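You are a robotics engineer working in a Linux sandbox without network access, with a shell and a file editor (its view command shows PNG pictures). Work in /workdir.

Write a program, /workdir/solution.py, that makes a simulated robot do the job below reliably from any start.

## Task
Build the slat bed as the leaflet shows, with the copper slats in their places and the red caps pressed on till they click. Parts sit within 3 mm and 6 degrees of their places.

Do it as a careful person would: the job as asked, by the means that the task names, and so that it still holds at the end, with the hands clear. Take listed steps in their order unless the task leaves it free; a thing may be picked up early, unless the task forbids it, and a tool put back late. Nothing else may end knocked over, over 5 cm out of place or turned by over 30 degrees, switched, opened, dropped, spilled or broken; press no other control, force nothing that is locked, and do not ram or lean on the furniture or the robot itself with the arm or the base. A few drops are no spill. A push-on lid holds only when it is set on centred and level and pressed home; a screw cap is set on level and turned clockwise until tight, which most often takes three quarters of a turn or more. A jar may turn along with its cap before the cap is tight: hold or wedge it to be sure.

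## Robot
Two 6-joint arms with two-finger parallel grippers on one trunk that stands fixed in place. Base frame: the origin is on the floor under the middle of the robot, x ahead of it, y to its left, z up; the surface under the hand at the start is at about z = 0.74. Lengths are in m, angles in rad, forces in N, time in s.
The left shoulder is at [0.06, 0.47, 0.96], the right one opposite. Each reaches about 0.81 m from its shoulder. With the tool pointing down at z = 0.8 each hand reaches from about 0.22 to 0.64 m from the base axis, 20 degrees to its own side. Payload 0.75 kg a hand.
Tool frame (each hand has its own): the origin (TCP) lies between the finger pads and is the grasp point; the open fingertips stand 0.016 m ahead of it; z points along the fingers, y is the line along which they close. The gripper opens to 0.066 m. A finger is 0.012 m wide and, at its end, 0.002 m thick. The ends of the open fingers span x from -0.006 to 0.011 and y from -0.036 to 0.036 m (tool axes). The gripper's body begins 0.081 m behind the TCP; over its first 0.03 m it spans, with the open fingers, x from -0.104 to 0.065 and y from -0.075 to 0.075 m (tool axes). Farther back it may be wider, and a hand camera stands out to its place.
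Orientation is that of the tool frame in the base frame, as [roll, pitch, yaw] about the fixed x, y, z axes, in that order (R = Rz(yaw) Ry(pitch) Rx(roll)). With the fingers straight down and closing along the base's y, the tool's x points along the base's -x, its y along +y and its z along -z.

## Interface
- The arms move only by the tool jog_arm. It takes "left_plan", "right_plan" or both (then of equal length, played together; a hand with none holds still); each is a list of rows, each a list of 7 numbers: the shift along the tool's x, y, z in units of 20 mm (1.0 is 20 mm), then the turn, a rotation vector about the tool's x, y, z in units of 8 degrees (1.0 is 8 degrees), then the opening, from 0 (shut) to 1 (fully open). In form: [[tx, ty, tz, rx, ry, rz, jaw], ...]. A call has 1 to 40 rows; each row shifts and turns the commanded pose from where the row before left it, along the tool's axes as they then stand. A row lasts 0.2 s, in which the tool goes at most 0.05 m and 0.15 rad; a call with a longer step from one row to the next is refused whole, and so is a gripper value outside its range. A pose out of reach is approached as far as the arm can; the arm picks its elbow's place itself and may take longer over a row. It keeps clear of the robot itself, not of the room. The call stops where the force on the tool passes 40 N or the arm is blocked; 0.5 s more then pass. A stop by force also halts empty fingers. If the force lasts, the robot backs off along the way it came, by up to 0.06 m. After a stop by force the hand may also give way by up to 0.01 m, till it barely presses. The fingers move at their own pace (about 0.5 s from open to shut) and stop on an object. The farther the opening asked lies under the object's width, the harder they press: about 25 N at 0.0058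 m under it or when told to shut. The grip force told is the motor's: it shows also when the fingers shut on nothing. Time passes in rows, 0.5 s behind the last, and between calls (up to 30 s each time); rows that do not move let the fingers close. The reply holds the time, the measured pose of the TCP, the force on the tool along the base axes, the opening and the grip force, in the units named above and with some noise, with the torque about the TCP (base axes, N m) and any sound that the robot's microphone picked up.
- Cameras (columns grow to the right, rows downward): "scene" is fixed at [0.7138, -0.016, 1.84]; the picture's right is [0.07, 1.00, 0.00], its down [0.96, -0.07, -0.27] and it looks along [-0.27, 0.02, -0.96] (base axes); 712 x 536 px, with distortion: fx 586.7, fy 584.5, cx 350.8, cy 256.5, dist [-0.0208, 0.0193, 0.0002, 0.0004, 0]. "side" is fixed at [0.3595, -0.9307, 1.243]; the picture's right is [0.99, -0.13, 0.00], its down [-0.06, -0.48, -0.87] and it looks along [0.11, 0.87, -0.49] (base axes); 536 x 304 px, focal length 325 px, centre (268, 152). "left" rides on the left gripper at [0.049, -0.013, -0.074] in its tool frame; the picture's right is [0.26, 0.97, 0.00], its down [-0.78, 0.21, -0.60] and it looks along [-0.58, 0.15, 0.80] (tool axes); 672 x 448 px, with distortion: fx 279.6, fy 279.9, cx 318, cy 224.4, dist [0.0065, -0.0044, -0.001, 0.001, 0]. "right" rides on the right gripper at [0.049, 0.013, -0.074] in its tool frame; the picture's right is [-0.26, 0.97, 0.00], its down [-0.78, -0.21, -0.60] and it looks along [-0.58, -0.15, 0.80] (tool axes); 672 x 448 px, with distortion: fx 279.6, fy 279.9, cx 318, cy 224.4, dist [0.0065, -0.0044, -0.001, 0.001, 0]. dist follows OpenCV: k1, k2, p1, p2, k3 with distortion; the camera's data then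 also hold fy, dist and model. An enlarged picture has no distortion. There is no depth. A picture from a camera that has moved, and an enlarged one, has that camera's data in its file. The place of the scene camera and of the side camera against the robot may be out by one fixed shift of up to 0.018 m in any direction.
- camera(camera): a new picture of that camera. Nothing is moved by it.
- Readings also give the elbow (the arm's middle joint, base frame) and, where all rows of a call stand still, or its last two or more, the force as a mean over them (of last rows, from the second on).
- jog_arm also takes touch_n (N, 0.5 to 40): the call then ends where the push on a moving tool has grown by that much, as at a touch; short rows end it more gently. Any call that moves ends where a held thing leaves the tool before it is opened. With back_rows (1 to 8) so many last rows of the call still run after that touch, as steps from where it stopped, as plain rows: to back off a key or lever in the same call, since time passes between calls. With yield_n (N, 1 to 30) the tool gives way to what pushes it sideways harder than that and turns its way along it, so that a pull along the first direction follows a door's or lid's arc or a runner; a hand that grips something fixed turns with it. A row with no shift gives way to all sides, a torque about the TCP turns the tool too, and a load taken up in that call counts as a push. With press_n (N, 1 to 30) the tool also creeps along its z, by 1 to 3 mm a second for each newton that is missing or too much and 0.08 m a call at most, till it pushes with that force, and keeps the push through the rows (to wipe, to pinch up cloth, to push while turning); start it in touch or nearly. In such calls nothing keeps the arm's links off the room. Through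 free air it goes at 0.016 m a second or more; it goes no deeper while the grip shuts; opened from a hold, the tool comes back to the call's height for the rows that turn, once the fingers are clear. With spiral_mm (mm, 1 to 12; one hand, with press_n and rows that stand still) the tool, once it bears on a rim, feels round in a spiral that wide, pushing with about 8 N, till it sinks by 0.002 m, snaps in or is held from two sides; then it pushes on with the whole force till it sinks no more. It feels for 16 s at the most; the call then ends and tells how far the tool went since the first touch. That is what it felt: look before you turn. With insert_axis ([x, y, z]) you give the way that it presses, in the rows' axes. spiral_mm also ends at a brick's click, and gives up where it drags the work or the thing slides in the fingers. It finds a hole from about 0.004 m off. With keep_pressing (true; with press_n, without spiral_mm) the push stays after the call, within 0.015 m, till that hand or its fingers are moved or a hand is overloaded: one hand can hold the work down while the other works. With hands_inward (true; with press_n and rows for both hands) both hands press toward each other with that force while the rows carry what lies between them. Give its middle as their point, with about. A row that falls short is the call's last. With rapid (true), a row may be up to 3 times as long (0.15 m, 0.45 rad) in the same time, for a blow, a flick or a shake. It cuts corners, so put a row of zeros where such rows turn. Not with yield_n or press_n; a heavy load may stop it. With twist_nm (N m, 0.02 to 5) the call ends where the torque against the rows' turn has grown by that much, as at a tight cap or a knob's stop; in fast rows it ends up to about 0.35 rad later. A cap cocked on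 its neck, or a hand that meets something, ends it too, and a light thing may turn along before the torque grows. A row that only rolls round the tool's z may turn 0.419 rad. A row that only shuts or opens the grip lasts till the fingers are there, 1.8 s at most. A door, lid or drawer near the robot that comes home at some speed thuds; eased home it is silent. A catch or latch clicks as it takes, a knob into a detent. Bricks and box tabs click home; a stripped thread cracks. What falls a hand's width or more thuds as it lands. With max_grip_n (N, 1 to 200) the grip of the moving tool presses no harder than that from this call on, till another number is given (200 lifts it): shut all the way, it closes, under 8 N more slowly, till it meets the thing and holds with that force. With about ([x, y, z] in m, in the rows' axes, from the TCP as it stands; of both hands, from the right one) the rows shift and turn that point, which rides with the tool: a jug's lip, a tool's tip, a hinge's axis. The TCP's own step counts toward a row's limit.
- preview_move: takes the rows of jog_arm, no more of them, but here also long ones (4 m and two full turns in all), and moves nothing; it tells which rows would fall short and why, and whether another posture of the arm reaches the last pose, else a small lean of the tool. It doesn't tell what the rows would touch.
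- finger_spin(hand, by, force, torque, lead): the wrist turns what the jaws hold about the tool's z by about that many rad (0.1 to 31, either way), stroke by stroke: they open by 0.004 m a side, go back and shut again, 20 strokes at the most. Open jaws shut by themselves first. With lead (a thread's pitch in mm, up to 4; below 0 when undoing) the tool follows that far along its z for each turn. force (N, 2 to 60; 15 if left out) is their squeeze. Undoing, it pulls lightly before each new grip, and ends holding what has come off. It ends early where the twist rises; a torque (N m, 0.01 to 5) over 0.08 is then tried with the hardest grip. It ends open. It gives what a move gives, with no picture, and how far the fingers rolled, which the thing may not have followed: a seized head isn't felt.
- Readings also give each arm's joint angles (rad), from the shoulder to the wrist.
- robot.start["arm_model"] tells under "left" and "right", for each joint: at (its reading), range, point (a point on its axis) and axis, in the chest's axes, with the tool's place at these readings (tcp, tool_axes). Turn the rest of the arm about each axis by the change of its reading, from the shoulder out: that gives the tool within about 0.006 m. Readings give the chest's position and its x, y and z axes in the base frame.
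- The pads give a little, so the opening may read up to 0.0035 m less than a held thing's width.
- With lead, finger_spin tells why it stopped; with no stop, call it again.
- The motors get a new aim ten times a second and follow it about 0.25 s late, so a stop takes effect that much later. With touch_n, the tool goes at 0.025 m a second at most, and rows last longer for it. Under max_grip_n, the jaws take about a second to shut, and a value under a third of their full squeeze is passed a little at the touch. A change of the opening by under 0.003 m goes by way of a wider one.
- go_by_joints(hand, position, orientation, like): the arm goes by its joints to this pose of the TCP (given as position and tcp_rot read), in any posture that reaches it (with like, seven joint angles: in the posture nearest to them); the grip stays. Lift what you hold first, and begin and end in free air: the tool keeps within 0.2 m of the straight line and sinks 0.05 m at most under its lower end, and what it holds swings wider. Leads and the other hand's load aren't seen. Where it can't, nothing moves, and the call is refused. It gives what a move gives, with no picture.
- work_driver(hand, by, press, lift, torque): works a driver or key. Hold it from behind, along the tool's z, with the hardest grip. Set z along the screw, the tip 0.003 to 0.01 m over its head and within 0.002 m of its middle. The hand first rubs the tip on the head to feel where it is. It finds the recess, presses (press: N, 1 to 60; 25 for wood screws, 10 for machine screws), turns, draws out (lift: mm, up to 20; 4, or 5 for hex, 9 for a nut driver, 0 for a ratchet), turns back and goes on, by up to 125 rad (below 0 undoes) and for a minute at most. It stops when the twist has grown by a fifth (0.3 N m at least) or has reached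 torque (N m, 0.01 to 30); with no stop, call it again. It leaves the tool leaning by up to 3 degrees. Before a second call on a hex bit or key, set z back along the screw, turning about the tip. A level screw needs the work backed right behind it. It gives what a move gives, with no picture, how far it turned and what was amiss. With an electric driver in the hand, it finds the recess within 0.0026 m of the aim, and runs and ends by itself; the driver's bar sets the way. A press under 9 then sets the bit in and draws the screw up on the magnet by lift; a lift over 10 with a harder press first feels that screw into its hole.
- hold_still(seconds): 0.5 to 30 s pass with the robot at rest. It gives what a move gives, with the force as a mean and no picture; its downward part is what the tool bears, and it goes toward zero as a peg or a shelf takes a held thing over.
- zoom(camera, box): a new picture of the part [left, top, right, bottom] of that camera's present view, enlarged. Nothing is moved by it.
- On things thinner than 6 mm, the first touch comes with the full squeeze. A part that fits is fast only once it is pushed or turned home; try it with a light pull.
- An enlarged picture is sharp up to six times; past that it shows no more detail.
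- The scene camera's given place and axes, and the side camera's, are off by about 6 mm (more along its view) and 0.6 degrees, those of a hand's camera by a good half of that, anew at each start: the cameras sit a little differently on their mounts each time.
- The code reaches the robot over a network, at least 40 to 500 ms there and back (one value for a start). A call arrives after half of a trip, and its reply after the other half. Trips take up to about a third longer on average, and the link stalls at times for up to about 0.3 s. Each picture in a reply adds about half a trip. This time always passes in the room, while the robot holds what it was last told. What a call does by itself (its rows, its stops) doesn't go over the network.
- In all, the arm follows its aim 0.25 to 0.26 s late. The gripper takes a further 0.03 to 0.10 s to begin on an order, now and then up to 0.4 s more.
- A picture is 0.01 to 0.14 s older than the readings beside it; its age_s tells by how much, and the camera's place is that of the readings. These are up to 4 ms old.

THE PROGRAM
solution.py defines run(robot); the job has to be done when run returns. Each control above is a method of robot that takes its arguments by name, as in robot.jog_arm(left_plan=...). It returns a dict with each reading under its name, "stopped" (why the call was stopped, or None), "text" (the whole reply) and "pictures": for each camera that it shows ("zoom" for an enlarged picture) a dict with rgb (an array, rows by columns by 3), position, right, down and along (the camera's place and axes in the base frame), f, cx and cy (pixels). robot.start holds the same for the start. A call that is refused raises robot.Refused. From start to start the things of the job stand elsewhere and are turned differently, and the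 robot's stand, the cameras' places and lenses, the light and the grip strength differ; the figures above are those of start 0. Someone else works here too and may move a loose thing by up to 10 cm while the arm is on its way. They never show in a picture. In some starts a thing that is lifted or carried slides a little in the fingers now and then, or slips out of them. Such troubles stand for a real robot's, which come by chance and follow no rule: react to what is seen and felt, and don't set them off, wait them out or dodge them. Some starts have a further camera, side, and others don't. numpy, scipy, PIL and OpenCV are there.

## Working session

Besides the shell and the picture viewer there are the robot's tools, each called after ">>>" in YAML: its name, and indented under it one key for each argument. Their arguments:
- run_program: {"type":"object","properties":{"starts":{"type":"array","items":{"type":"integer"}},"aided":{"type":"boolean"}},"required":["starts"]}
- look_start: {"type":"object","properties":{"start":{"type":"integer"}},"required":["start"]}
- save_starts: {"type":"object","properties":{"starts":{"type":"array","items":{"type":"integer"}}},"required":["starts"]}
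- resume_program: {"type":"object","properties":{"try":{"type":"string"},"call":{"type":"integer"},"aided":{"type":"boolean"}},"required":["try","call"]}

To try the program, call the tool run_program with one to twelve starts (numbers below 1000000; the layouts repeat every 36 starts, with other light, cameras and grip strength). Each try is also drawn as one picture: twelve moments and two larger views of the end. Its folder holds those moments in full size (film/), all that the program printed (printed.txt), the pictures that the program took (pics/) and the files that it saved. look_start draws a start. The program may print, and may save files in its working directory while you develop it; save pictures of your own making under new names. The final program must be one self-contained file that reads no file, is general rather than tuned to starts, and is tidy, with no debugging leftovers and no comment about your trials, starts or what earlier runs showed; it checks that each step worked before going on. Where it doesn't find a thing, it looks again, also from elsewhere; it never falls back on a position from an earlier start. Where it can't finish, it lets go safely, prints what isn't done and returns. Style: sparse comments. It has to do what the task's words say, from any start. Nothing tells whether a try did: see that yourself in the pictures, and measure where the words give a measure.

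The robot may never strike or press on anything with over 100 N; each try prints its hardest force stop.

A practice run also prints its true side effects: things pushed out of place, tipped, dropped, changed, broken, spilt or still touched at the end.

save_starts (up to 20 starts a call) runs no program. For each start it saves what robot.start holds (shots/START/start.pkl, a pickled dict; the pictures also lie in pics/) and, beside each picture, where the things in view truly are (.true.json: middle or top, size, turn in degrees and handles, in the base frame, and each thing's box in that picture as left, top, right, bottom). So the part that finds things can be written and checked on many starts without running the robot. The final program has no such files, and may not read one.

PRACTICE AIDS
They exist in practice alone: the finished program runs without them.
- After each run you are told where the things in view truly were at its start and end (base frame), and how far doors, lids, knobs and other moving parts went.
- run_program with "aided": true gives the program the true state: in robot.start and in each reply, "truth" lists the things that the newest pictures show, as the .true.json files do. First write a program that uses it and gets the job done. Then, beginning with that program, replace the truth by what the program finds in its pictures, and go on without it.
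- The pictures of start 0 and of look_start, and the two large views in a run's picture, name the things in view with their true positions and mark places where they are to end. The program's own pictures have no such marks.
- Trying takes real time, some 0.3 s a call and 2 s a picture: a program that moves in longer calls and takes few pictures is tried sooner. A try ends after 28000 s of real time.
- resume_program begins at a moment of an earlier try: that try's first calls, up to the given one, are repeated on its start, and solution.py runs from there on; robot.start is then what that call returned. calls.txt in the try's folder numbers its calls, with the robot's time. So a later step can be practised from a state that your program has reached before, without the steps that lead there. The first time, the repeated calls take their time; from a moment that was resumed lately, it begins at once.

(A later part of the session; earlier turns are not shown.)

```bash
cd /workdir; cat src/c_arm.py
```

```text
# ---------------------------------------------------------------- arms

UPPER_ARM, ELBOW_SET, FOREARM, WRIST_TO_TOOL = 0.3, 0.0596, 0.3, 0.1997
JOINT_LOW = np.array([-2.9, -1.2, 0.42, -2.2, 0.22, -2.95])
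JOINT_HIGH = np.array([2.9, 1.195, 2.75, 2.2, 2.1, 2.95])
FLEX = spread(0.6, 0.15)        # what the model of an arm leaves unexplained in any one posture
GIVE = np.array([4, 4.2, 3.8, 8, 8, 8]) * MM      # rad that the joints yield per N m
PAD = np.array([3, 0, 10]) * MM
ROW = np.repeat([0.02, np.radians(8)], 3)
SLIGHT = np.array([0.6, 1.5, 1.5, 1.5, 1.5, 1.5]) * MM      # joint moves that are not worth making


def links(q):
    """Poses of upper arm, forearm and tool, from the shoulder."""
    upper = rot_z(q[0]) @ rot_y(q[1])
    fore = upper @ rot_y(q[2])
    tool = fore @ rot_z(q[3]) @ rot_y(q[4]) @ rot_z(q[5])
    elbow = upper @ (ELBOW_SET, 0, UPPER_ARM)
    return pose(R=upper), pose(elbow, fore), pose(elbow + FOREARM * fore[:, 2] + WRIST_TO_TOOL * tool[:, 2], tool)


def joint_axes(q, base):
    """Twists of the tool (velocity at the world's origin, spin) per turn of each joint."""
    upper, fore, tool = (base @ T for T in links(q))
    spins = np.array([base[:3, 2], upper[:3, 1], fore[:3, 1], fore[:3, 2],
                      fore[:3, :3] @ rot_z(q[3])[:, 1], tool[:3, 2]])
    pivots = [base[:3, 3]] * 2 + [fore[:3, 3]] + [tool[:3, 3] - WRIST_TO_TOOL * tool[:3, 2]] * 3
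    return np.vstack([np.cross(pivots, spins).T, spins.T])


def posture(T):
    """Joint angles, elbow up, for a tool pose given from the shoulder; None out of reach."""
    x, y, z = T[:3, 3] - WRIST_TO_TOOL * T[:3, 2]
    upper, kink = np.hypot(ELBOW_SET, UPPER_ARM), np.arctan2(ELBOW_SET, UPPER_ARM)
    cosine = (x * x + y * y + z * z - upper ** 2 - FOREARM ** 2) / (2 * upper * FOREARM)
    if abs(cosine) > 1:
        return None
    bend, waist = np.arccos(cosine), np.arctan2(y, x)
    lift = np.arctan2(np.hypot(x, y), z) - np.arctan2(FOREARM * np.sin(bend), upper + FOREARM * cosine) - kink
    M = (rot_z(waist) @ rot_y(lift + bend + kink)).T @ T[:3, :3]
    return np.array([waist, lift, bend + kink, np.arctan2(M[1, 2], M[0, 2]), np.arccos(np.clip(M[2, 2], -1, 1)),
                     np.arctan2(M[2, 1], -M[2, 0])])


def trail(q, weight=0):
    """How far the joints end from their aims when they came upward (first row) or downward in angle."""
    out = np.sin(q[1] + 0.2)
    torque = -weight * joint_axes(q, pose(-links(q)[2][:3, 3]))[2]
    return MM * (np.array([[-1.6, 3 + 6 * out, 1.7, -1.5, 1, -1.4], [1.6, 17 + 27 * out, 12, 1.5, 3.8, 1.4]])
                 + torque * [[0, 2.2, 3.8, 8, 8, 0], [0, 6.3, 3.8, 8, 8, 0]])


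def eased(steps):
    return (1 - np.cos(np.pi * np.arange(1, steps + 1) / steps)) / 2


class Joints(Node):
    """The chain from shoulder to tool; its deviations are the errors of the joint readings."""
    q = np.zeros(6)

    @property
    def error(self):
        return self.world.x[self.slots]

    @property
    def local(self):
        return links(self.q + self.error)[2]

    def axes(self):
        return joint_axes(self.q + self.error, self.parent.T)


def camera_pose(picture):
    u, _, vt = np.linalg.svd(np.c_[picture["right"], picture["down"], picture["along"]])
    return pose(picture["position"], u @ vt)


class Arm:
    def __init__(self, world, start, side):
        self.side, self.outward = side, 1 if side == "left" else -1
        self.signs = np.array([-1, 1, 1, -1, 1, -1]) if side == "left" else np.ones(6)
        self.shoulder = np.add(start["chest position"], start["arm_model"][side]["point"][1])
        self.base = Node(world, pose(self.shoulder), spread(6, 0.8))
        self.joints = Joints(world, pose(), np.array([15, 20, 20, 40, 50, 50]) * MM, self.base)
        self.tool = Node(world, pose(), FLEX, self.joints)
        self.pads = Node(world, pose(PAD), spread(0, 0), self.tool)
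        self.joints.q = self.angles(start)
        self.aim_at(self.q)
        mount = inv(pose(self.shoulder) @ links(self.q)[2]) @ camera_pose(start["pictures"][side])
        self.camera = Node(world, mount, spread(3, 0.45), self.tool)
        self.rest = np.array([1.45 * self.outward, -0.2, 1.85, 0, 1.4, 0])
        self.opening = self.asked = FULL_OPENING
        self.held, self.grip, self.busy = None, None, False

    @property
    def q(self):
        return self.joints.q

    @property
    def T(self):
        return self.tool.T

    @property
    def lost(self):
        """Whether the fingers have shut further than what they held allows."""
        return self.held is not None and self.opening < self.grip.width / 3

    def angles(self, reply):
        """The coarse joint readings, made to agree with the finer reading of the tool's position."""
        q = np.delete(reply[self.side + "_joint angles"], 2) * self.signs
        at = links(q)[2][:3, 3]
        return q + np.linalg.pinv(joint_axes(q, pose(-at))[:3]) @ (reply[self.side + "_position"] - self.shoulder - at)

    def update(self, reply):
        q = self.angles(reply)
        self.tool.fade(np.exp(-np.linalg.norm(q - self.q) / 0.5), FLEX)
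        self.joints.q, self.opening = q, reply[self.side + "_opening"]

    def aim_at(self, q):
        self.aim, self.command = q, links(q)[2]

    def solve(self, T, spare=0.0):
        q = posture(inv(self.base.T) @ T @ inv(self.tool.local))
        if q is not None:
            q = q - self.joints.error
            if (q > JOINT_LOW + spare).all() and (q < JOINT_HIGH - spare).all() \
                    and q[2] > JOINT_LOW[2] + min(5 * spare, 0.15):
                return q
        return None

    def need(self, T):
        q = self.solve(T, -0.02)
        if q is None:
            raise Trouble(f"the {self.side} hand cannot reach {T[:3, 3].round(3)}")
        return q

    def drawn_in(self, T):
        """The pose, brought nearer to the shoulder if it lies just out of reach."""
        inward = (self.shoulder - T[:3, 3]) * (1, 1, 0)
        poses = (pose(d * inward / np.linalg.norm(inward)) @ T for d in np.arange(0, 0.06, 0.003))
        return next((P for P in poses if self.solve(P, 0.002) is not None), T)

    def bodies(self, q=None, opening=None, loaded=True):
        base = self.base.T
        upper, fore, tool = (base @ T for T in links((self.q if q is None else q) + self.joints.error))
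        tool = tool @ self.tool.local
        out = gripper(tool, self.opening if opening is None else opening) + [(LINK, fore), (LINK, upper)]
        if self.held and loaded:
            out.append((self.held.shape, tool @ inv(self.T) @ self.held.T))
        return out

    def line(self, *poses, start=None):
        """Postures along straight lines from the tool's pose through these."""
        out = []
        for A, B in zip([self.T if start is None else start, *poses], poses):
            move = untwist(inv(A) @ B)
            length = max(np.linalg.norm(move[:3]), np.linalg.norm(move[3:]) / 5)
            out += [self.need(A @ twist(share * move)) for share in eased(1 + int(np.sqrt(length / 0.002)))]
        return out

    def swing(self, first, last):
        """Postures from one to another, the arm tipped up where anything would hang too low."""
        steps = 2 + int(np.abs((last - first) * (1.8, 1.8, 1.2, 1, 1, 1)).max() / 0.1)
        floor = min(CRUISE, *(lowest(self.bodies(q)) for q in (first, last)))
        out = []
        for share in eased(steps):
            q = first + share * (last - first)
            for _ in range(3):
                bodies = self.bodies(q)
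                short = floor - lowest(bodies)
                if short > MM:
                    q = q - (0, short / max(0.3, np.linalg.norm(bodies[0][1][:2, 3] - self.shoulder[:2])), 0, 0, 0, 0)
            out.append(q)
        return out

    def lead(self, postures):
        """Aims that lead each joint by as much as friction and weight make it trail."""
        at, lag, way, out = self.q, self.q - self.aim, np.zeros(6), []
        for q in postures:
            moving = (abs(q - at) > SLIGHT) | ((q - at) * way > 0)
            way = np.where(moving, np.sign(q - at), way)
            lag = np.where(moving, np.where(way > 0, *trail(q, self.held.kind.weight if self.held else 0)), lag)
            at = np.where(moving, q, at)
            out.append(at - lag)
        return out

    def rows(self, aims):
        """Steps of jog_arm, without the jaw, through the aims. The robot takes them to two decimals."""
        out = []
        for aim in aims:
            for count in itertools.count(1):
                poses = [links(self.aim + (aim - self.aim) * i / count)[2] for i in range(count + 1)]
                steps = np.array([untwist(inv(A) @ B) for A, B in zip(poses, poses[1:])])
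                if (np.linalg.norm(steps.reshape(-1, 2, 3), axis=2) < (0.048, 0.145)).all():
                    break
            for T in poses[1:]:
                row = (untwist(inv(self.command) @ T) / ROW).round(2)
                self.command = self.command @ twist(row * ROW)
                out.append(row.tolist())
            self.aim = aim
        return out

    def miss(self, T, marks):
        """Level and upright distance of points that ride on the tool from where they lie at a pose."""
        error = carry(self.T, marks) - carry(T, marks)
        return np.linalg.norm(error[:, :2], axis=1).max(), abs(error[:, 2]).max()

    def lookout(self, tool):
        """The pose from which the hand looks at a grip before it goes down to it."""
        T = backed(tool, 0.075)
        if self.solve(T) is None:
            T = raised(backed(tool, 0.03), 0.05)
        return self.drawn_in(raised(T, max(0, CRUISE - lowest(gripper(T, FULL_OPENING)))))

    def viewpoints(self, target, distances, elevations, swings, rolls=(0,)):
        """Postures from which the hand's camera looks between the fingers at the target."""
        eye = self.camera.local[:3, 3]
        sight = (0, 0, -0.005) - eye
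        sight /= np.linalg.norm(sight)
        axis = np.cross(sight, (0, 0, 1))
        straighten = twist(np.r_[0, 0, 0, axis / np.linalg.norm(axis) * np.arccos(sight[2])])[:3, :3]
        bearing = np.arctan2(*(target - self.shoulder)[1::-1])
        for distance, elevation, swing, roll in itertools.product(distances, elevations, swings, rolls):
            R = pointing(bearing + np.radians(swing), np.radians(90 - elevation)) @ rot_z(np.radians(roll))
            T = pose(target - distance * R[:, 2] - R @ straighten @ eye, R @ straighten)
            q = self.solve(T, 0.08)
            if q is not None and T[0, 3] > 0.18 and lowest(self.bodies(q, FULL_OPENING)) > CRUISE + 0.015:
                yield q


def gripper(T, opening):
    return [(finger_shape(int(np.ceil(opening / MM))), T), (HAND, T)]


# ---------------------------------------------------------------- grips

LEANS = (-30, -20, -10, 0, 10, 20, 28, 35, 42, 48)

# at: pose of the part, turned as the grip sees it
Hold = namedtuple("Hold", "cost grip at tool q")


class Grip:
    """A pose of the tool in the frame of a part."""

    def __init__(self, T, spot, cost=0.0):
        self.T, self.spot, self.cost = T, spot, cost
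        self.width, self.wide = spot.width * MM, (spot.width + spot.wide) * MM
        self.proper = spot.cost < MAKESHIFT


@functools.lru_cache(None)
def grips(kind):
    out = []
    for spot in kind.spots:
        for offset, wall, lean in itertools.product(spot.offsets, spot.walls, LEANS):
            R = pointing(0, np.radians(lean))
            tip = spot.tip - min(R[2] @ (x, 0, 16.5) for x in (-3, 10))
            T = pose(R=rot_x(spot.roll)) @ pose((offset * MM - R[0] @ PAD, wall * MM, tip * MM), R)
            slant = (2 if spot.push else 0.7) * (lean / 40) ** 2 + 1.5 * (lean > 45)
            off_centre = (offset / 45) ** 2 if kind.shape is not FRAME else 0
            out.append(Grip(T, spot, spot.cost + slant + off_centre))
    return out


def strain(q):
    """Cost of a posture near the ends of the arm's ranges, at full stretch or with a straight wrist."""
    excess = np.maximum(0, [(q[1] - 1.03) / 0.2, (0.85 - q[2]) / 0.3, (0.6 - q[4]) / 0.3,
                            abs(q[3]) - 1.1, abs(q[5]) - 2.3])
    return excess @ excess


def holds(arm, kind, T, choice):
    """Those of the grips that an arm can reach, and lift from, on a part at a pose."""
    out = []
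    for turn in range(kind.turns):
        at = T @ flat(0, 0, 0, 2 * np.pi * turn / kind.turns)
        for grip in choice:
            tool = at @ grip.T
            q = arm.solve(tool, 0.02) if tool[2, 2] < -0.5 else None
            if q is not None and all(arm.solve(P, 0.02) is not None for P in (raised(tool, 0.05), backed(tool, 0.035))):
                out.append(Hold(grip.cost + strain(q) + 6 * tool[2, 1] ** 2, grip, at, tool, q))
    return out


@functools.lru_cache(None)
def grips_agree(first, second, turn):
    """Whether two hands have room on one part."""
    A, B = first.T, flat(0, 0, 0, np.pi * turn) @ second.T
    if abs(A[0, 3] - B[0, 3]) < 0.04 or (A[0, 3] - B[0, 3]) * (A[0, 2] - B[0, 2]) >= 0:
        return False
    return all(gap(gripper(backed(A, i), first.wide), gripper(backed(B, j), 0.03), 0.015) >= 0.015
               for i, j in ((0, 0), (0, 0.04), (0.04, 0)))
```

```bash
cd /workdir; cat src/d_cell.py
```

```text
# ---------------------------------------------------------------- the robot

class Cell:
    """Moves the arms, takes pictures and keeps what is known of the table."""

    def __init__(self, robot):
        self.robot, self.world, start = robot, World(), robot.start
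        self.arms = [Arm(self.world, start, side) for side in ("left", "right")]
        self.pictures = start["pictures"]
        self.scene = Node(self.world, camera_pose(self.pictures["scene"]), spread((11, 11, 14), 0.6))
        self.lenses = {name: Node(self.world, pose(), spread(0, 0)) for name in ("scene", "left", "right")}
        self.things, self.bounds = [], []
        self.adrift = True
        self.part = None        # the part being worked on

    def other(self, arm):
        return self.arms[arm is self.arms[0]]

    def bodies(self, *but):
        return [thing.body for thing in self.things if thing not in but]

    def arm_bodies(self):
        return [body for arm in self.arms for body in arm.bodies(loaded=False)]

    def fit_to(self, view, things):
        return Fit(view, things, lambda: self.bodies() + (view.arms or self.arm_bodies()))

    def act(self, control, **arguments):
        try:
            reply = control(**arguments)
        except self.robot.Refused as refusal:
            stopped = str(refusal)
        else:
            stopped = reply["stopped"]
            if self.part and re.search(r"heard:.*(snap|click)", reply["text"]):
                self.part.clicked = True
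            for arm in self.arms:
                arm.update(reply)
        if stopped:
            self.adrift = True
            for arm in self.arms:
                arm.aim_at(arm.q)
            raise Trouble(stopped)

    def send(self, aims, wait=0):
        """Plays aims, given for one arm or both, after so many rows that leave time for the jaws."""
        rows = {arm: [[0] * 6] * wait + arm.rows(aims[arm]) for arm in aims}
        count = max(map(len, rows.values())) + 2
        plans = {arm.side + "_plan": [row + [arm.asked / FULL_OPENING] for row in (plan + [[0] * 6] * count)[:count]]
                 for arm, plan in rows.items()}
        for i in range(0, count, 40):
            self.act(self.robot.jog_arm, **{name: plan[i:i + 40] for name, plan in plans.items()})

    def move(self, arm, postures, opening=None):
        if opening is not None:
            arm.asked = opening
        self.send({arm: arm.lead(postures)}, wait=0 if opening is None else 2)
        if arm.lost:
            raise Trouble(f"the {arm.held.name} is no longer in the hand")

    def jump(self, arm, q):
        """Goes to a posture by the joints, which also makes the commanded pose a known one."""
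        T = pose(arm.shoulder) @ links(q)[2]
        angles = [np.arctan2(T[2, 1], T[2, 2]), -np.arcsin(T[2, 0]), yaw_of(T)]
        arm.aim_at(q)
        self.act(self.robot.go_by_joints, hand=arm.side, position=T[:3, 3].tolist(),
                 orientation=list(map(float, angles)), like=np.insert(q * arm.signs, 2, 0).tolist())

    def crowded(self, arm, postures, room=0.02):
        others = self.other(arm).bodies()
        return any(gap(arm.bodies(q), others, room) < room for q in postures[::-2])

    def rise(self, arm):
        """Postures that take the hand, or what it holds, up to where it can travel."""
        short = CRUISE - lowest(arm.bodies())
        if short < 3 * MM:
            return []
        clear = backed(arm.T, min(0.035, short))
        if arm.held or arm.solve(clear) is None:
            clear = arm.drawn_in(raised(arm.T, min(0.045, short)))
        top = raised(clear, arm.T[2, 3] + short + MM - clear[2, 3])
        return arm.line(top) if arm.held and arm.solve(top) is not None else arm.line(clear, arm.drawn_in(top))

    def passage(self, arm, first, last, room):
        """A swing between two postures that keeps off the other arm, drawn in or turned aside if need be."""
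        def detours(q):
            drawn_in = np.r_[q[0], -0.35, 1.95, q[3:]]
            aside = [q + np.r_[turn, -0.1, 0.15, 0, 0, 0] for turn in (0.3, -0.3, 0.6, -0.6)]
            return [[], [(q + drawn_in) / 2], [drawn_in]] + [[via] for via in aside]

        @functools.lru_cache(None)
        def leg(a, b):
            path = arm.swing(np.array(a), np.array(b))
            free = not self.crowded(arm, path, room) and all(gap(arm.bodies(q), bounds) > 0 for q in path[::2])
            return path if free else None

        bounds = self.bounds if all(gap(arm.bodies(q), self.bounds) > 0 for q in (first, last)) else []
        ways = [[first, *out, *back, last] for out in detours(first) for back in detours(last)]
        for stops in sorted(ways, key=lambda w: len(w) / 10 + np.linalg.norm(np.diff(w, axis=0)[:, :3], axis=1).sum()):
            legs = [(tuple(a), tuple(b)) for a, b in zip(stops, stops[1:])]
            if all(leg(*ends) for ends in legs):
                return [q for ends in legs for q in leg(*ends)]
        return None

    def travel(self, arm, q, then=(), opening=None):
        """Goes up, over to a posture and on along straight lines; an idle other arm makes way."""
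        up, onward, other = self.rise(arm), arm.line(*then, start=arm.bodies(q)[0][1]), self.other(arm)
        first = (up or [arm.q])[-1]
        if not (other.held or other.busy or q is arm.rest) and self.crowded(arm, up + arm.swing(first, q) + onward):
            self.travel(other, other.rest)
        path = self.passage(arm, first, q, 0.02) or self.passage(arm, first, q, 0.008)
        if path is None or self.crowded(arm, onward, 0.008):
            raise Trouble("the arms are in each other's way")
        if up and opening is not None:
            self.move(arm, up)
            up = []
        self.move(arm, up + path + onward, opening)

    def park(self):
        for arm in sorted(self.arms, key=lambda a: -a.T[2, 3]):
            if self.adrift or abs(arm.q - arm.rest).max() > 0.1:
                self.travel(arm, arm.rest, opening=None if arm.held else FULL_OPENING)
        if self.adrift:
            for arm in self.arms:
                self.jump(arm, arm.rest)
            self.adrift = False

    def shoot(self, arm=None, focus=None):
        """A picture by the scene camera or a hand's, enlarged around the focus points if any."""
        if any(hand.held for hand in self.arms):        # a part that has caught may still be sliding in
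            self.act(self.robot.hold_still, seconds=0.5)
        name = arm.side if arm else "scene"
        lens = self.lenses[name]
        if arm:
            lens.reset(pose(), spread(0.15, 0.06), arm.camera)
        else:
            lens.reset(pose(), spread((0.3, 0.3, 1), 0.02), self.scene)
        picture = None
        if focus is not None:
            data, local = self.pictures[name], carry(inv(lens.T), focus)
            size = np.array(data["rgb"].shape[1::-1])
            u = (data["cx"], data["cy"]) + data["f"] * local[:, :2] / np.maximum(local[:, 2:], 0.03)
            half = size / 2 * max(1 / 6, (np.ptp(u, axis=0) / size).max())
            if (half < 0.4 * size).all():
                middle = np.clip((u.min(0) + u.max(0)) / 2, half, size - half)
                box = np.r_[middle - half, middle + half].tolist()
                picture = self.robot.zoom(camera=name, box=box)["pictures"]["zoom"]
        return View(picture or self.robot.camera(camera=name)["pictures"][name], lens,
                    None if arm else self.arm_bodies())

    def rating(self, fit):
        """The share of its first thing's edges that a fit finds, or 0 if the fit cannot be right."""
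        main = fit.things[0]
        shape = main.shape
        middle = carry(fit.T, shape.box.mean(0))
        places = [carry(inv(t.T), middle) for t in self.things if t.shape is shape and t is not main]
        on_twin = any(((at > shape.low - 2 * MM) & (at < shape.high + 2 * MM)).all() for at in places)
        sunk = lowest([(shape, fit.T)]) < TABLE - 4 * MM
        astray = any(t.shape is FRAME and fit.count[t] > 60 and fit.share[t] < 0.35 for t in fit.things)
        return 0 if fit.count[main] < 8 or on_twin or sunk or astray else fit.share[main]

    def match(self, view, things, leeway=(), least=0.45):
        """Fits things to a picture, and takes the result if the first of them is really there.

        A poor fit is tried again with the leeway: nodes and how much further they may have moved."""
        main, fit = things[0], self.fit_to(view, things)
        for node, sigma in leeway:
            if fit.count[main] >= 8 and self.rating(fit) < main.shape.usual:
                tight = self.world.cov.copy()
                node.loosen(sigma)
                wider = self.fit_to(view, things)
                if self.rating(wider) > max(0.6, self.rating(fit) + 0.13):
                    fit = wider
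                else:
                    self.world.cov = tight
        if self.rating(fit) < least:
            return False
        fit.accept()
        return True

    def around(self, thing, margin=0.02):
        return carry(thing.T, corners(*zip(thing.shape.low - margin, thing.shape.high + margin)))
```

```bash
cd /workdir; sed -n 1,400p src/e_job.py
```

```text
# ---------------------------------------------------------------- the job

# seat: pose in the frame; entry: height over the seat at which the part begins to go in;
# depth: how far it is lowered from there to see whether it does
Step = namedtuple("Step", "name kind seat entry depth")
# turn: the turn of the part, among those that leave it alike, in which the hand takes it
Leg = namedtuple("Leg", "arm turn end")


def seat(x, y, z, yaw=0.0):
    return flat(x * MM, y * MM, z * MM, yaw)


def leaflet():
    steel = [slot for slot in range(1, 11) if slot not in COPPER_SLOTS]
    slat_base = COMB_BASE + NOTCH_FLOOR
    steps = [Step("pan", PAN, seat(0, 0, FLOOR), 0, 0)]
    steps += [Step("comb", COMB, seat(0, y, COMB_BASE), (BLOCK_TOP - COMB_BASE) * MM, 0.015) for y in (COMB_Y, -COMB_Y)]
    steps += [Step(name, SLAT, seat(NOTCHES[slot - 1], 0, slat_base, np.pi / 2), (COMB_TOP - NOTCH_FLOOR) * MM, 0.012)
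              for name, slots in (("copper slat", COPPER_SLOTS), ("steel slat", steel)) for slot in slots]
    steps += [Step("fence", FENCE, seat(0, y, BLOCK_TOP), (PIN_TOP - BLOCK_TOP) * MM, 0.009) for y in (PIN_Y, -PIN_Y)]
    steps += [Step("cap", CAP, seat(x, y, CAP_REST), (PIN_TOP - CAP_REST) * MM, 0.006)
              for x in (PIN_X, -PIN_X) for y in (PIN_Y, -PIN_Y)]
    return steps


ROUGH = spread((5, 5, 0.3), (0.1, 0.1, 1.5))
ROCKED = spread(1.5, (0.8, 0.5, 0.5))
IN_HOLDER = spread((1.2, 0.5, 0.3), (0.5, 0.1, 0.25))
IN_PADS = spread((1.2, 0.25, 1.2), (0.4, 1.0, 0.25))
SLIP = spread((1.5, 0.05, 1.5), (0.1, 1.5, 0.05))
SETTLE = spread(1.5, (1.5, 0.7, 0.7))
TUMBLED = spread((5, 2, 2), (5, 1.5, 1.5))
EASY = 2.5                      # cost of a route that is neither steep nor far stretched


class Job(Cell):
    def __init__(self, robot):
        super().__init__(robot)
        self.todo = leaflet()
        self.frame = self.tray = self.rack = None
        self.edge = None

    # ------------------------------------------------------------ finding things

    def add(self, name, shape, T, sigma, kind=None, parent=None):
        self.things.append(Thing(name, shape, Node(self.world, T, sigma, parent), kind))
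        return self.things[-1]

    def parts(self, name):
        return [t for t in self.things if t.name.endswith(name)]

    def grounded(self, T):
        """The pose set down on the floor of a tray or on the table."""
        on_tray = any((abs(carry(inv(t.T), T[:3, 3]))[:2] < t.shape.high[:2]).all() for t in (self.tray, self.rack) if t)
        return flat(T[0, 3], T[1, 3], TABLE + TRAY_FLOOR * MM * on_tray, yaw_of(T))

    def contents(self, holder):
        return [t for t in self.things if t.node.parent is holder.node]

    def places(self, thing, view):
        """Where an overview shows what may be the thing, on the table or a tray."""
        twins = [t for t in self.parts(thing.name) if t is not thing and t.T[2, 3] > TABLE - 0.01]
        old, eye = thing.T, view.node.T[:3, 3]
        for T in sorted(candidates(view, thing.name), key=lambda T: np.linalg.norm(T[:2, 3] - old[:2, 3]) > 0.15):
            ray = (raised(T, 0.012)[:3, 3] - eye) / (T[2, 3] + 0.012 - eye[2])
            if any(distance_to(*t.body, (eye + ray * (t.T[2, 3] + 0.01 - eye[2]))[None], 0.02) < 0.01 for t in twins):
                continue
            if thing.kind:
                T = self.grounded(T @ flat(0, 0, 0, yaw_of(self.tray.T) * (thing.kind is CAP)))
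                if not self.edge - 0.04 < T[0, 3] < self.bounds[0][1][0, 3] + 0.12 \
                        or gap([(thing.shape, raised(T, 0.002))], [self.bounds[0], self.rack.body]) <= 0:
                    continue
            ahead = (self.frame.T[:3, 3] - T[:3, 3]) @ T[:3, 1] if thing is self.tray else old[:3, 0] @ T[:3, 0]
            yield T if ahead >= 0 else T @ flat(0, 0, 0, np.pi)

    def locate(self, thing, view, arm):
        """Tries the places where a thing has been and those an overview suggests, each with an enlarged picture."""
        old, parent = thing.node.local, thing.node.parent
        for T, holder in thing.homes + [(T, None) for T in self.places(thing, view)]:
            thing.node.reset(T, 2 * SETTLE if holder else ROUGH * (1, 1, 1, 1, 1, thing.kind is not CAP), holder)
            if holder is None:
                self.follow(thing, arm.camera if arm else self.scene)
            context = self.contents(thing) + [t for t in self.things if t.node is holder]
            if self.match(self.shoot(arm, self.around(thing, 0.03)), [thing] + context):
                return True
        thing.node.reset(old, ROUGH, parent)
        return False

    def follow(self, thing, camera):
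        """A place read off a picture shares that camera's error."""
        eye, at, S = camera.T[:3, 3], thing.T[:3, 3], camera.sensitivity()
        shift = S[:3] + np.cross(S[3:].T, at).T
        shift -= np.outer((at - eye) / (at - eye)[2], shift[2])
        shift -= np.outer(np.cross((0, 0, 1), at), S[5])
        G = np.eye(len(self.world.x))
        G[thing.node.slots] += np.linalg.solve(thing.node.axes(), np.vstack([shift, np.zeros((2, len(G))), S[5]]))
        self.world.cov = G @ self.world.cov @ G.T

    def overviews(self):
        """Pictures of the table: by the scene camera, then from above by each free hand."""
        for _ in range(2):
            self.park()
            yield self.shoot(), None
        for arm, side in itertools.product(self.arms, (0.08, 0.35)):
            target = np.array([self.edge + 0.2, side * arm.outward, TABLE])
            options = [q for q in arm.viewpoints(target, (0.42, 0.35), (70, 55), (0, -30, 30))
                       if gap(arm.bodies(q), self.bounds) > 0.015]
            if options and not arm.held:
                self.travel(arm, options[0], opening=FULL_OPENING)
                yield self.shoot(arm), arm

    def find(self, *missing):
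        for view, arm in self.overviews():
            missing = [thing for thing in missing if not self.locate(thing, view, arm)]
            if not missing:
                return
        raise Trouble(f"cannot find the {missing[0].name}")

    def survey(self):
        away = flat(0, 0, 0)
        for arm in self.arms:
            self.jump(arm, arm.rest)
        self.adrift = False
        self.edge = Chart(self.shoot(), 0).table_edge()
        self.frame = self.add("frame", FRAME, away, ROUGH)
        self.tray = self.add("tray", TRAY, away, ROUGH)
        self.rack = self.add("rack", RACK, away, ROUGH)
        for y in TRAY_COMBS:
            self.add("comb", COMB.shape, seat(0, y, HOLDER_FLOOR), IN_HOLDER, COMB, self.tray.node)
        for y in NOTCHES:
            self.add("slat", SLAT.shape, seat(0, y, HOLDER_FLOOR), IN_HOLDER, SLAT, self.rack.node)
        self.find(self.frame, self.tray, self.rack)
        self.bounds = [self.backdrop(self.frame.T[1, 3] - 0.34)]
        self.tell_slats()
        self.find(*(self.add(kind.name, kind.shape, away, ROUGH, kind) for kind in (PAN, FENCE, FENCE)))
        self.close_bounds()

    def backdrop(self, y):
        return BACKDROP, flat(max(t.box()[:, 0].max() for t in self.things) + 0.04, y, TABLE)

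    def close_bounds(self):
        """The first bound covers the leaflet behind the frame; beside it, parts may stand farther back."""
        self.bounds[1:] = [self.backdrop(self.bounds[0][1][1, 3] - BACKDROP.high[1])]

    def find_caps(self):
        self.park()
        self.edge = Chart(self.shoot(), 0).table_edge()
        self.things = [t for t in self.things if t.kind is not CAP]
        self.find(*(self.add("cap", CAP.shape, flat(0, 0, 0), ROUGH, CAP) for _ in range(4)))
        self.close_bounds()

    def tell_slats(self):
        view = self.shoot(focus=self.around(self.rack))
        top = np.linspace((-0.055, 0, 0.039), (0.055, 0, 0.039), 40)

        def redness(slat):
            colour = view.colour(carry(slat.T, top))
            return np.median(colour[:, 0] - colour[:, 2])

        for rank, slat in enumerate(sorted(self.parts("slat"), key=redness, reverse=True)):
            slat.name = "copper slat" if rank < len(COPPER_SLOTS) else "steel slat"

    def calibrate(self, arm):
        """Looks at known things from the postures in which the arm is least known."""
        supply = min((self.tray, self.rack), key=lambda t: np.linalg.norm(t.T[:3, 3] - arm.shoulder))
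        middle = (self.frame.T[:3, 3] + supply.T[:3, 3]) / 2
        options = []
        for distances in ((0.24, 0.33), (0.42,), (0.5,), (0.6,)):
            if len(options) < 15:
                options += [(q, target) for target in (self.frame.T[:3, 3], middle)
                            for q in arm.viewpoints(target + (0, 0, 0.03), distances, (35, 55, 80), range(-60, 61, 30))
                            if gap(arm.bodies(q), self.bounds) > 0.015]

        def ignorance(option):
            now, arm.joints.q = arm.q, option[0]
            value = doubt(arm.tool, self.frame.node, carry(arm.T, [(0.15, 0, 0), (0, 0.15, 0), (-0.15, 0, 0)]))
            arm.joints.q = now
            return value

        seen = 0
        for _ in range(min(9, len(options))):
            first = min(options, key=lambda o: strain(o[0]) + abs(o[0][3:]).max() / 3 + (o[1] is middle))
            q, _ = choice = max(options, key=ignorance) if seen else first
            options = [o for o in options if o is not choice]
            self.travel(arm, q)
            context = [supply] + self.contents(supply) + self.parts("fence") if seen else []
            seen += self.match(self.shoot(arm), [self.frame] + context)
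            if seen == 5:
                return
        raise Trouble(f"the {arm.side} camera does not make out the frame")

    # ------------------------------------------------------------ planning

    def has_room(self, hold, opening, obstacles, room=1.5 * MM):
        hand = gripper(raised(hold.tool, hold.grip.spot.push / 2 * MM), opening)
        return lowest(hand) > TABLE + 1.5 * MM and gap(hand[1:], obstacles, 0.008) >= 0.008 \
            and gap(hand[:1], obstacles, 0.002) >= room

    def route(self, part, goal, start=None, limit=np.inf):
        """The legs that take a part to a pose: one, or two with a handover. No goal: just a handover."""
        kind, obstacles = part.kind, self.bodies(part) + self.bounds
        holder = next((arm for arm in self.arms if arm.held is part and start is None), None)
        starts, ends, verdicts = {}, {}, {}
        for arm in self.arms:
            choice = grips(kind)
            if arm is holder:
                choice = [Grip(inv(part.T) @ arm.T, arm.grip.spot)]
                starts[arm] = [Hold(0, choice[0], part.T, arm.T, arm.q)]
                verdicts[id(starts[arm][0])] = True
            else:
                starts[arm] = [] if holder else holds(arm, kind, part.T if start is None else start, choice)
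            choice = [grip for grip in choice if grip.proper]
            if goal is None:
                ends[arm] = [Hold(grip.cost, grip, None, None, arm.rest) for grip in choice]
            else:
                ends[arm] = holds(arm, kind, goal, choice)

        def free(hold, opening):
            if id(hold) not in verdicts:
                verdicts[id(hold)] = hold.tool is None or self.has_room(hold, opening, obstacles)
            return verdicts[id(hold)]

        options = [(a.cost + b.cost + 0.08 * abs(a.q - b.q).max(), arm, a, arm, b)
                   for arm in self.arms for a in starts[arm] for b in ends[arm] if a.grip is b.grip and goal is not None]
        if kind is not CAP:
            options += [(a.cost + b.cost + 2.5, arm, a, self.other(arm), b)
                        for arm in self.arms for a in starts[arm] for b in ends[self.other(arm)]]
        tries = itertools.count()
        for cost, giver, first, taker, last in sorted(options, key=lambda o: o[0]):
            if cost > limit or not (free(first, first.grip.wide) and free(last, last.grip.width + kind.slack * MM)):
                continue
            if giver is taker:
                return [Leg(giver, inv(part.T) @ first.at, last)]
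            for turn in (0, 1):
                if grips_agree(first.grip, last.grip, turn) and next(tries) < 60:
                    if meeting := self.meeting(giver, first, taker, last, turn):
                        return [Leg(giver, inv(part.T) @ first.at, meeting), Leg(taker, flat(0, 0, 0, np.pi * turn), last)]
        return None

    def meeting(self, giver, first, taker, last, turn):
        """How the giver holds a part out so that the taker can reach its grip."""
        options, tilt = [], pose(R=rot_x(-first.grip.spot.roll / 2))
        for x, y, yaw in itertools.product((0.32, 0.39), (-0.08, 0, 0.08), np.radians(range(0, 360, 30))):
            pair = []
            for arm, hold, k in ((giver, first, 0), (taker, last, turn)):
                at = flat(x, y, CRUISE + 0.01, yaw) @ tilt @ flat(0, 0, 0, np.pi * k)
                tool = at @ hold.grip.T
                q = arm.solve(tool, 0.08)
                if q is None or arm.solve(backed(tool, 0.09), 0.02) is None:
                    break
                pair.append(Hold(strain(q) + 0.1 * abs(q - hold.q).max(), hold.grip, at, tool, q))
            else:
                options.append(pair)
        for a, b in sorted(options, key=lambda pair: pair[0].cost + pair[1].cost)[:6]:
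            apart = gap(giver.bodies(a.q, a.grip.wide, False), taker.bodies(b.q, 0.03, False), 0.015)
            if a.cost + b.cost < 2 and apart >= 0.015:
                return a
        return None

    def free_spots(self, keep_clear=()):
        """Places on the table or the trays where a cap can stand with room for the fingers."""
        ring = np.array(circle(0, 0, 0.003, 0.028, 12) + circle(0, 0, 0.003, 0.014, 6) + [(0, 0, 0.003)])
        outer = np.array(circle(0, 0, 0.03, 0.04, 16))
        span = np.vstack([self.tray.box(), self.rack.box()])
        bodies = self.bodies() + self.bounds + list(keep_clear)
        for x in np.arange(self.edge + 0.03, span[:, 0].max(), 0.02):
            for y in np.arange(span[:, 1].min(), span[:, 1].max(), 0.02):
                T = self.grounded(flat(x, y, TABLE))
                points = carry(T, np.vstack([ring, outer]))
                if all(distance_to(*body, points, 0.002) >= 0.002 for body in bodies):
                    yield T

    # ------------------------------------------------------------ taking and putting

    def neighbours(self, part):
        holder = next((t for t in self.things if t.node is part.node.parent), None)
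        if holder is None:
            return []
        near = [t for t in self.contents(holder) if t is not part and gap([t.body], [part.body], 0.04) < 0.04]
        return [holder] + near

    def poise(self, arm, thing, grip):
        """Looks at a thing from above the grip."""
        self.travel(arm, arm.need(arm.lookout(thing.T @ grip)), opening=FULL_OPENING)
        giver = self.other(arm)
        if giver.held is thing:
            node, sigma = giver.pads, SLIP
        else:
            upright = abs(thing.T[2, :3])
            shift = (1, 0.5, 0.2) if thing.node.parent else 1.5 - 1.3 * upright
            node, sigma = thing.node, spread(shift, 0.1 + 0.2 * upright)
        node.loosen(sigma)
        if not self.match(self.shoot(arm), [thing] + self.neighbours(thing), [(node, 4 * sigma)]):
            raise Trouble(f"the {thing.name} is not where it was")

    def grasp(self, arm, thing, turn, grip):
        tool, spot, up = thing.T @ turn @ grip.T, grip.spot, rot_x(grip.spot.roll)[:, 2]
        depth = ((thing.shape.box @ up).max() - spot.tip * MM + 0.005) / -(grip.T[:3, 2] @ up)
        self.move(arm, arm.line(backed(tool, depth), raised(tool, -spot.push * MM)), grip.wide)
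        if max(arm.miss(tool, [PAD])) > 5 * MM:
            raise Trouble(f"the fingers do not get down to the {thing.name}")
        self.move(arm, [], 0)
        if not max(0.8 * MM, grip.width - 3.5 * MM) < arm.opening < grip.width + 2.5 * MM:
            raise Trouble(f"the fingers missed the {thing.name}")

    def take(self, arm, part, turn, grip):
        giver = self.other(arm)
        self.poise(arm, part, turn @ grip.T)
        if giver.held is not part:
            part.homes = [(part.node.local, part.node.parent)]
        self.grasp(arm, part, turn, grip)
        slide = untwist(inv(part.T @ turn @ grip.T) @ arm.T) * (1, 0, 1, 0, 1, 0)
        arm.pads.reset(pose(PAD), IN_PADS if grip.proper else 2 * IN_PADS, arm.tool)
        part.node.reset(inv(grip.T @ twist(slide) @ pose(PAD)), spread(0, 0), arm.pads)
        arm.held, arm.grip, part.clicked = part, grip, False
        if giver.held is part:
            giver.held = None
            self.move(giver, [], giver.grip.wide)
            self.move(giver, giver.line(backed(giver.T, 0.08)))

    def fetch(self, part, legs):
        """Takes a part and hands it on if need be. Returns the hand that then has it."""
        self.part = part
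        for arm, turn, end in legs:
            if arm.held is not part:
                self.take(arm, part, turn, end.grip)
            if arm is not legs[-1].arm:
                self.travel(arm, end.q)
        return arm

    def release(self, arm, holder=None):
        part, arm.held = arm.held, None
        part.node.reset(part.T if holder is None else inv(holder.T) @ part.T, SETTLE, holder)
        self.move(arm, [], arm.grip.width + part.kind.slack * MM)

    def watch(self, watcher, part, normal, elevations=(18, 28, 40)):
        """Posts a free hand where its camera has a good view of one side of a part."""
        worker = self.other(watcher)
        busy, marks = worker.bodies(), carry(part.T, part.shape.skin[::max(1, len(part.shape.skin) // 40)])
        target, solid = marks.mean(0), worker.bodies(loaded=False) + self.bodies(part)

        def merit(q):
            own = watcher.bodies(q, FULL_OPENING)
            camera = own[0][1] @ watcher.camera.local
            local, sight = carry(inv(camera), marks), target - camera[:3, 3]
            seen = (abs(local[:, :2]) < local[:, 2:] * (1.0, 0.7)).all(1) & ~hidden(camera[:3, 3], marks, solid + own[:1])
            distance = np.linalg.norm(sight)
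            return seen.mean() * (0.3 + abs(sight @ normal) / distance) / np.sqrt(distance)

        options = watcher.viewpoints(target, (0.27, 0.35, 0.45), elevations, (-75, -50, -25, 0, 25, 50))
        ranked = sorted([(merit(q) - 0.3 * strain(q), q) for q in options] + [(1.35 * merit(watcher.q), None)],
                        key=lambda o: -o[0])
        for _, q in ranked:
            if q is None:
                return self.move(watcher, [], FULL_OPENING) if watcher.asked < FULL_OPENING else None
            if gap(watcher.bodies(q, FULL_OPENING), busy + self.bounds, 0.04) >= 0.04 \
                    and not self.crowded(watcher, watcher.swing(watcher.q, q)):
                return self.travel(watcher, q, opening=FULL_OPENING)

    def inspect(self, arm, part):
        """Measures a part against the frame, with as many cameras as it takes."""
        context = [self.frame] + [t for t in self.contents(self.frame) if t.kind in (COMB, FENCE) and t is not part]
        focus, seen = self.around(part, 0.045 if part.kind is CAP else 0.025), 0
        node, sigma = (arm.pads, SLIP) if arm.held else (part.node, SETTLE)
        node.loosen(sigma)
        for camera, box in ((self.other(arm), focus), (arm, None), (None, focus)):
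            seen += self.match(self.shoot(camera, box), [part] + context, [(node, 2.5 * sigma), (node, 6 * sigma)])
            if seen > 1 and doubt(part.node, self.frame.node, part.box()) < 0.45 * MM:
                break
        if not seen:
            raise Trouble(f"lost sight of the {part.name}")

    def offsets(self, part, goal):
        """How far the lower corners of a part lie from a pose in the frame: along, across and over it."""
        ends = part.shape.box[::2] * (part.kind is not CAP, part.kind is PAN, 0)
        return carry(inv(goal) @ inv(self.frame.T) @ part.T, ends) - ends

    def sits(self, part, step):
        return all(arm.held is not part for arm in self.arms) and any(
            abs(self.offsets(part, step.seat @ flat(0, 0, 0, yaw))).max() < 2.5 * MM for yaw in (0, np.pi))

    def insert(self, arm, step, goal):
        """Lowers the held part into its seat; where it catches, lifts it and aims off by what it missed."""
        part, aim = arm.held, np.zeros(6)

        def tool_at(height):
            return self.frame.T @ raised(goal @ twist(aim), height) @ inv(part.T) @ arm.T

        hover, engaged = step.entry + 0.014, max(0, step.entry - step.depth)
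        over = tool_at(max(hover, CRUISE - (self.frame.T @ goal)[2, 3]))
        self.travel(arm, arm.need(arm.drawn_in(over)), [tool_at(hover)])
        self.watch(self.other(arm), part, part.T[:3, 1])
        part.homes.append((goal, self.frame.node))
        for _ in range(8):
            self.inspect(arm, part)
            self.move(arm, arm.line(tool_at(step.entry + 0.004), tool_at(engaged)))
            self.inspect(arm, part)
```

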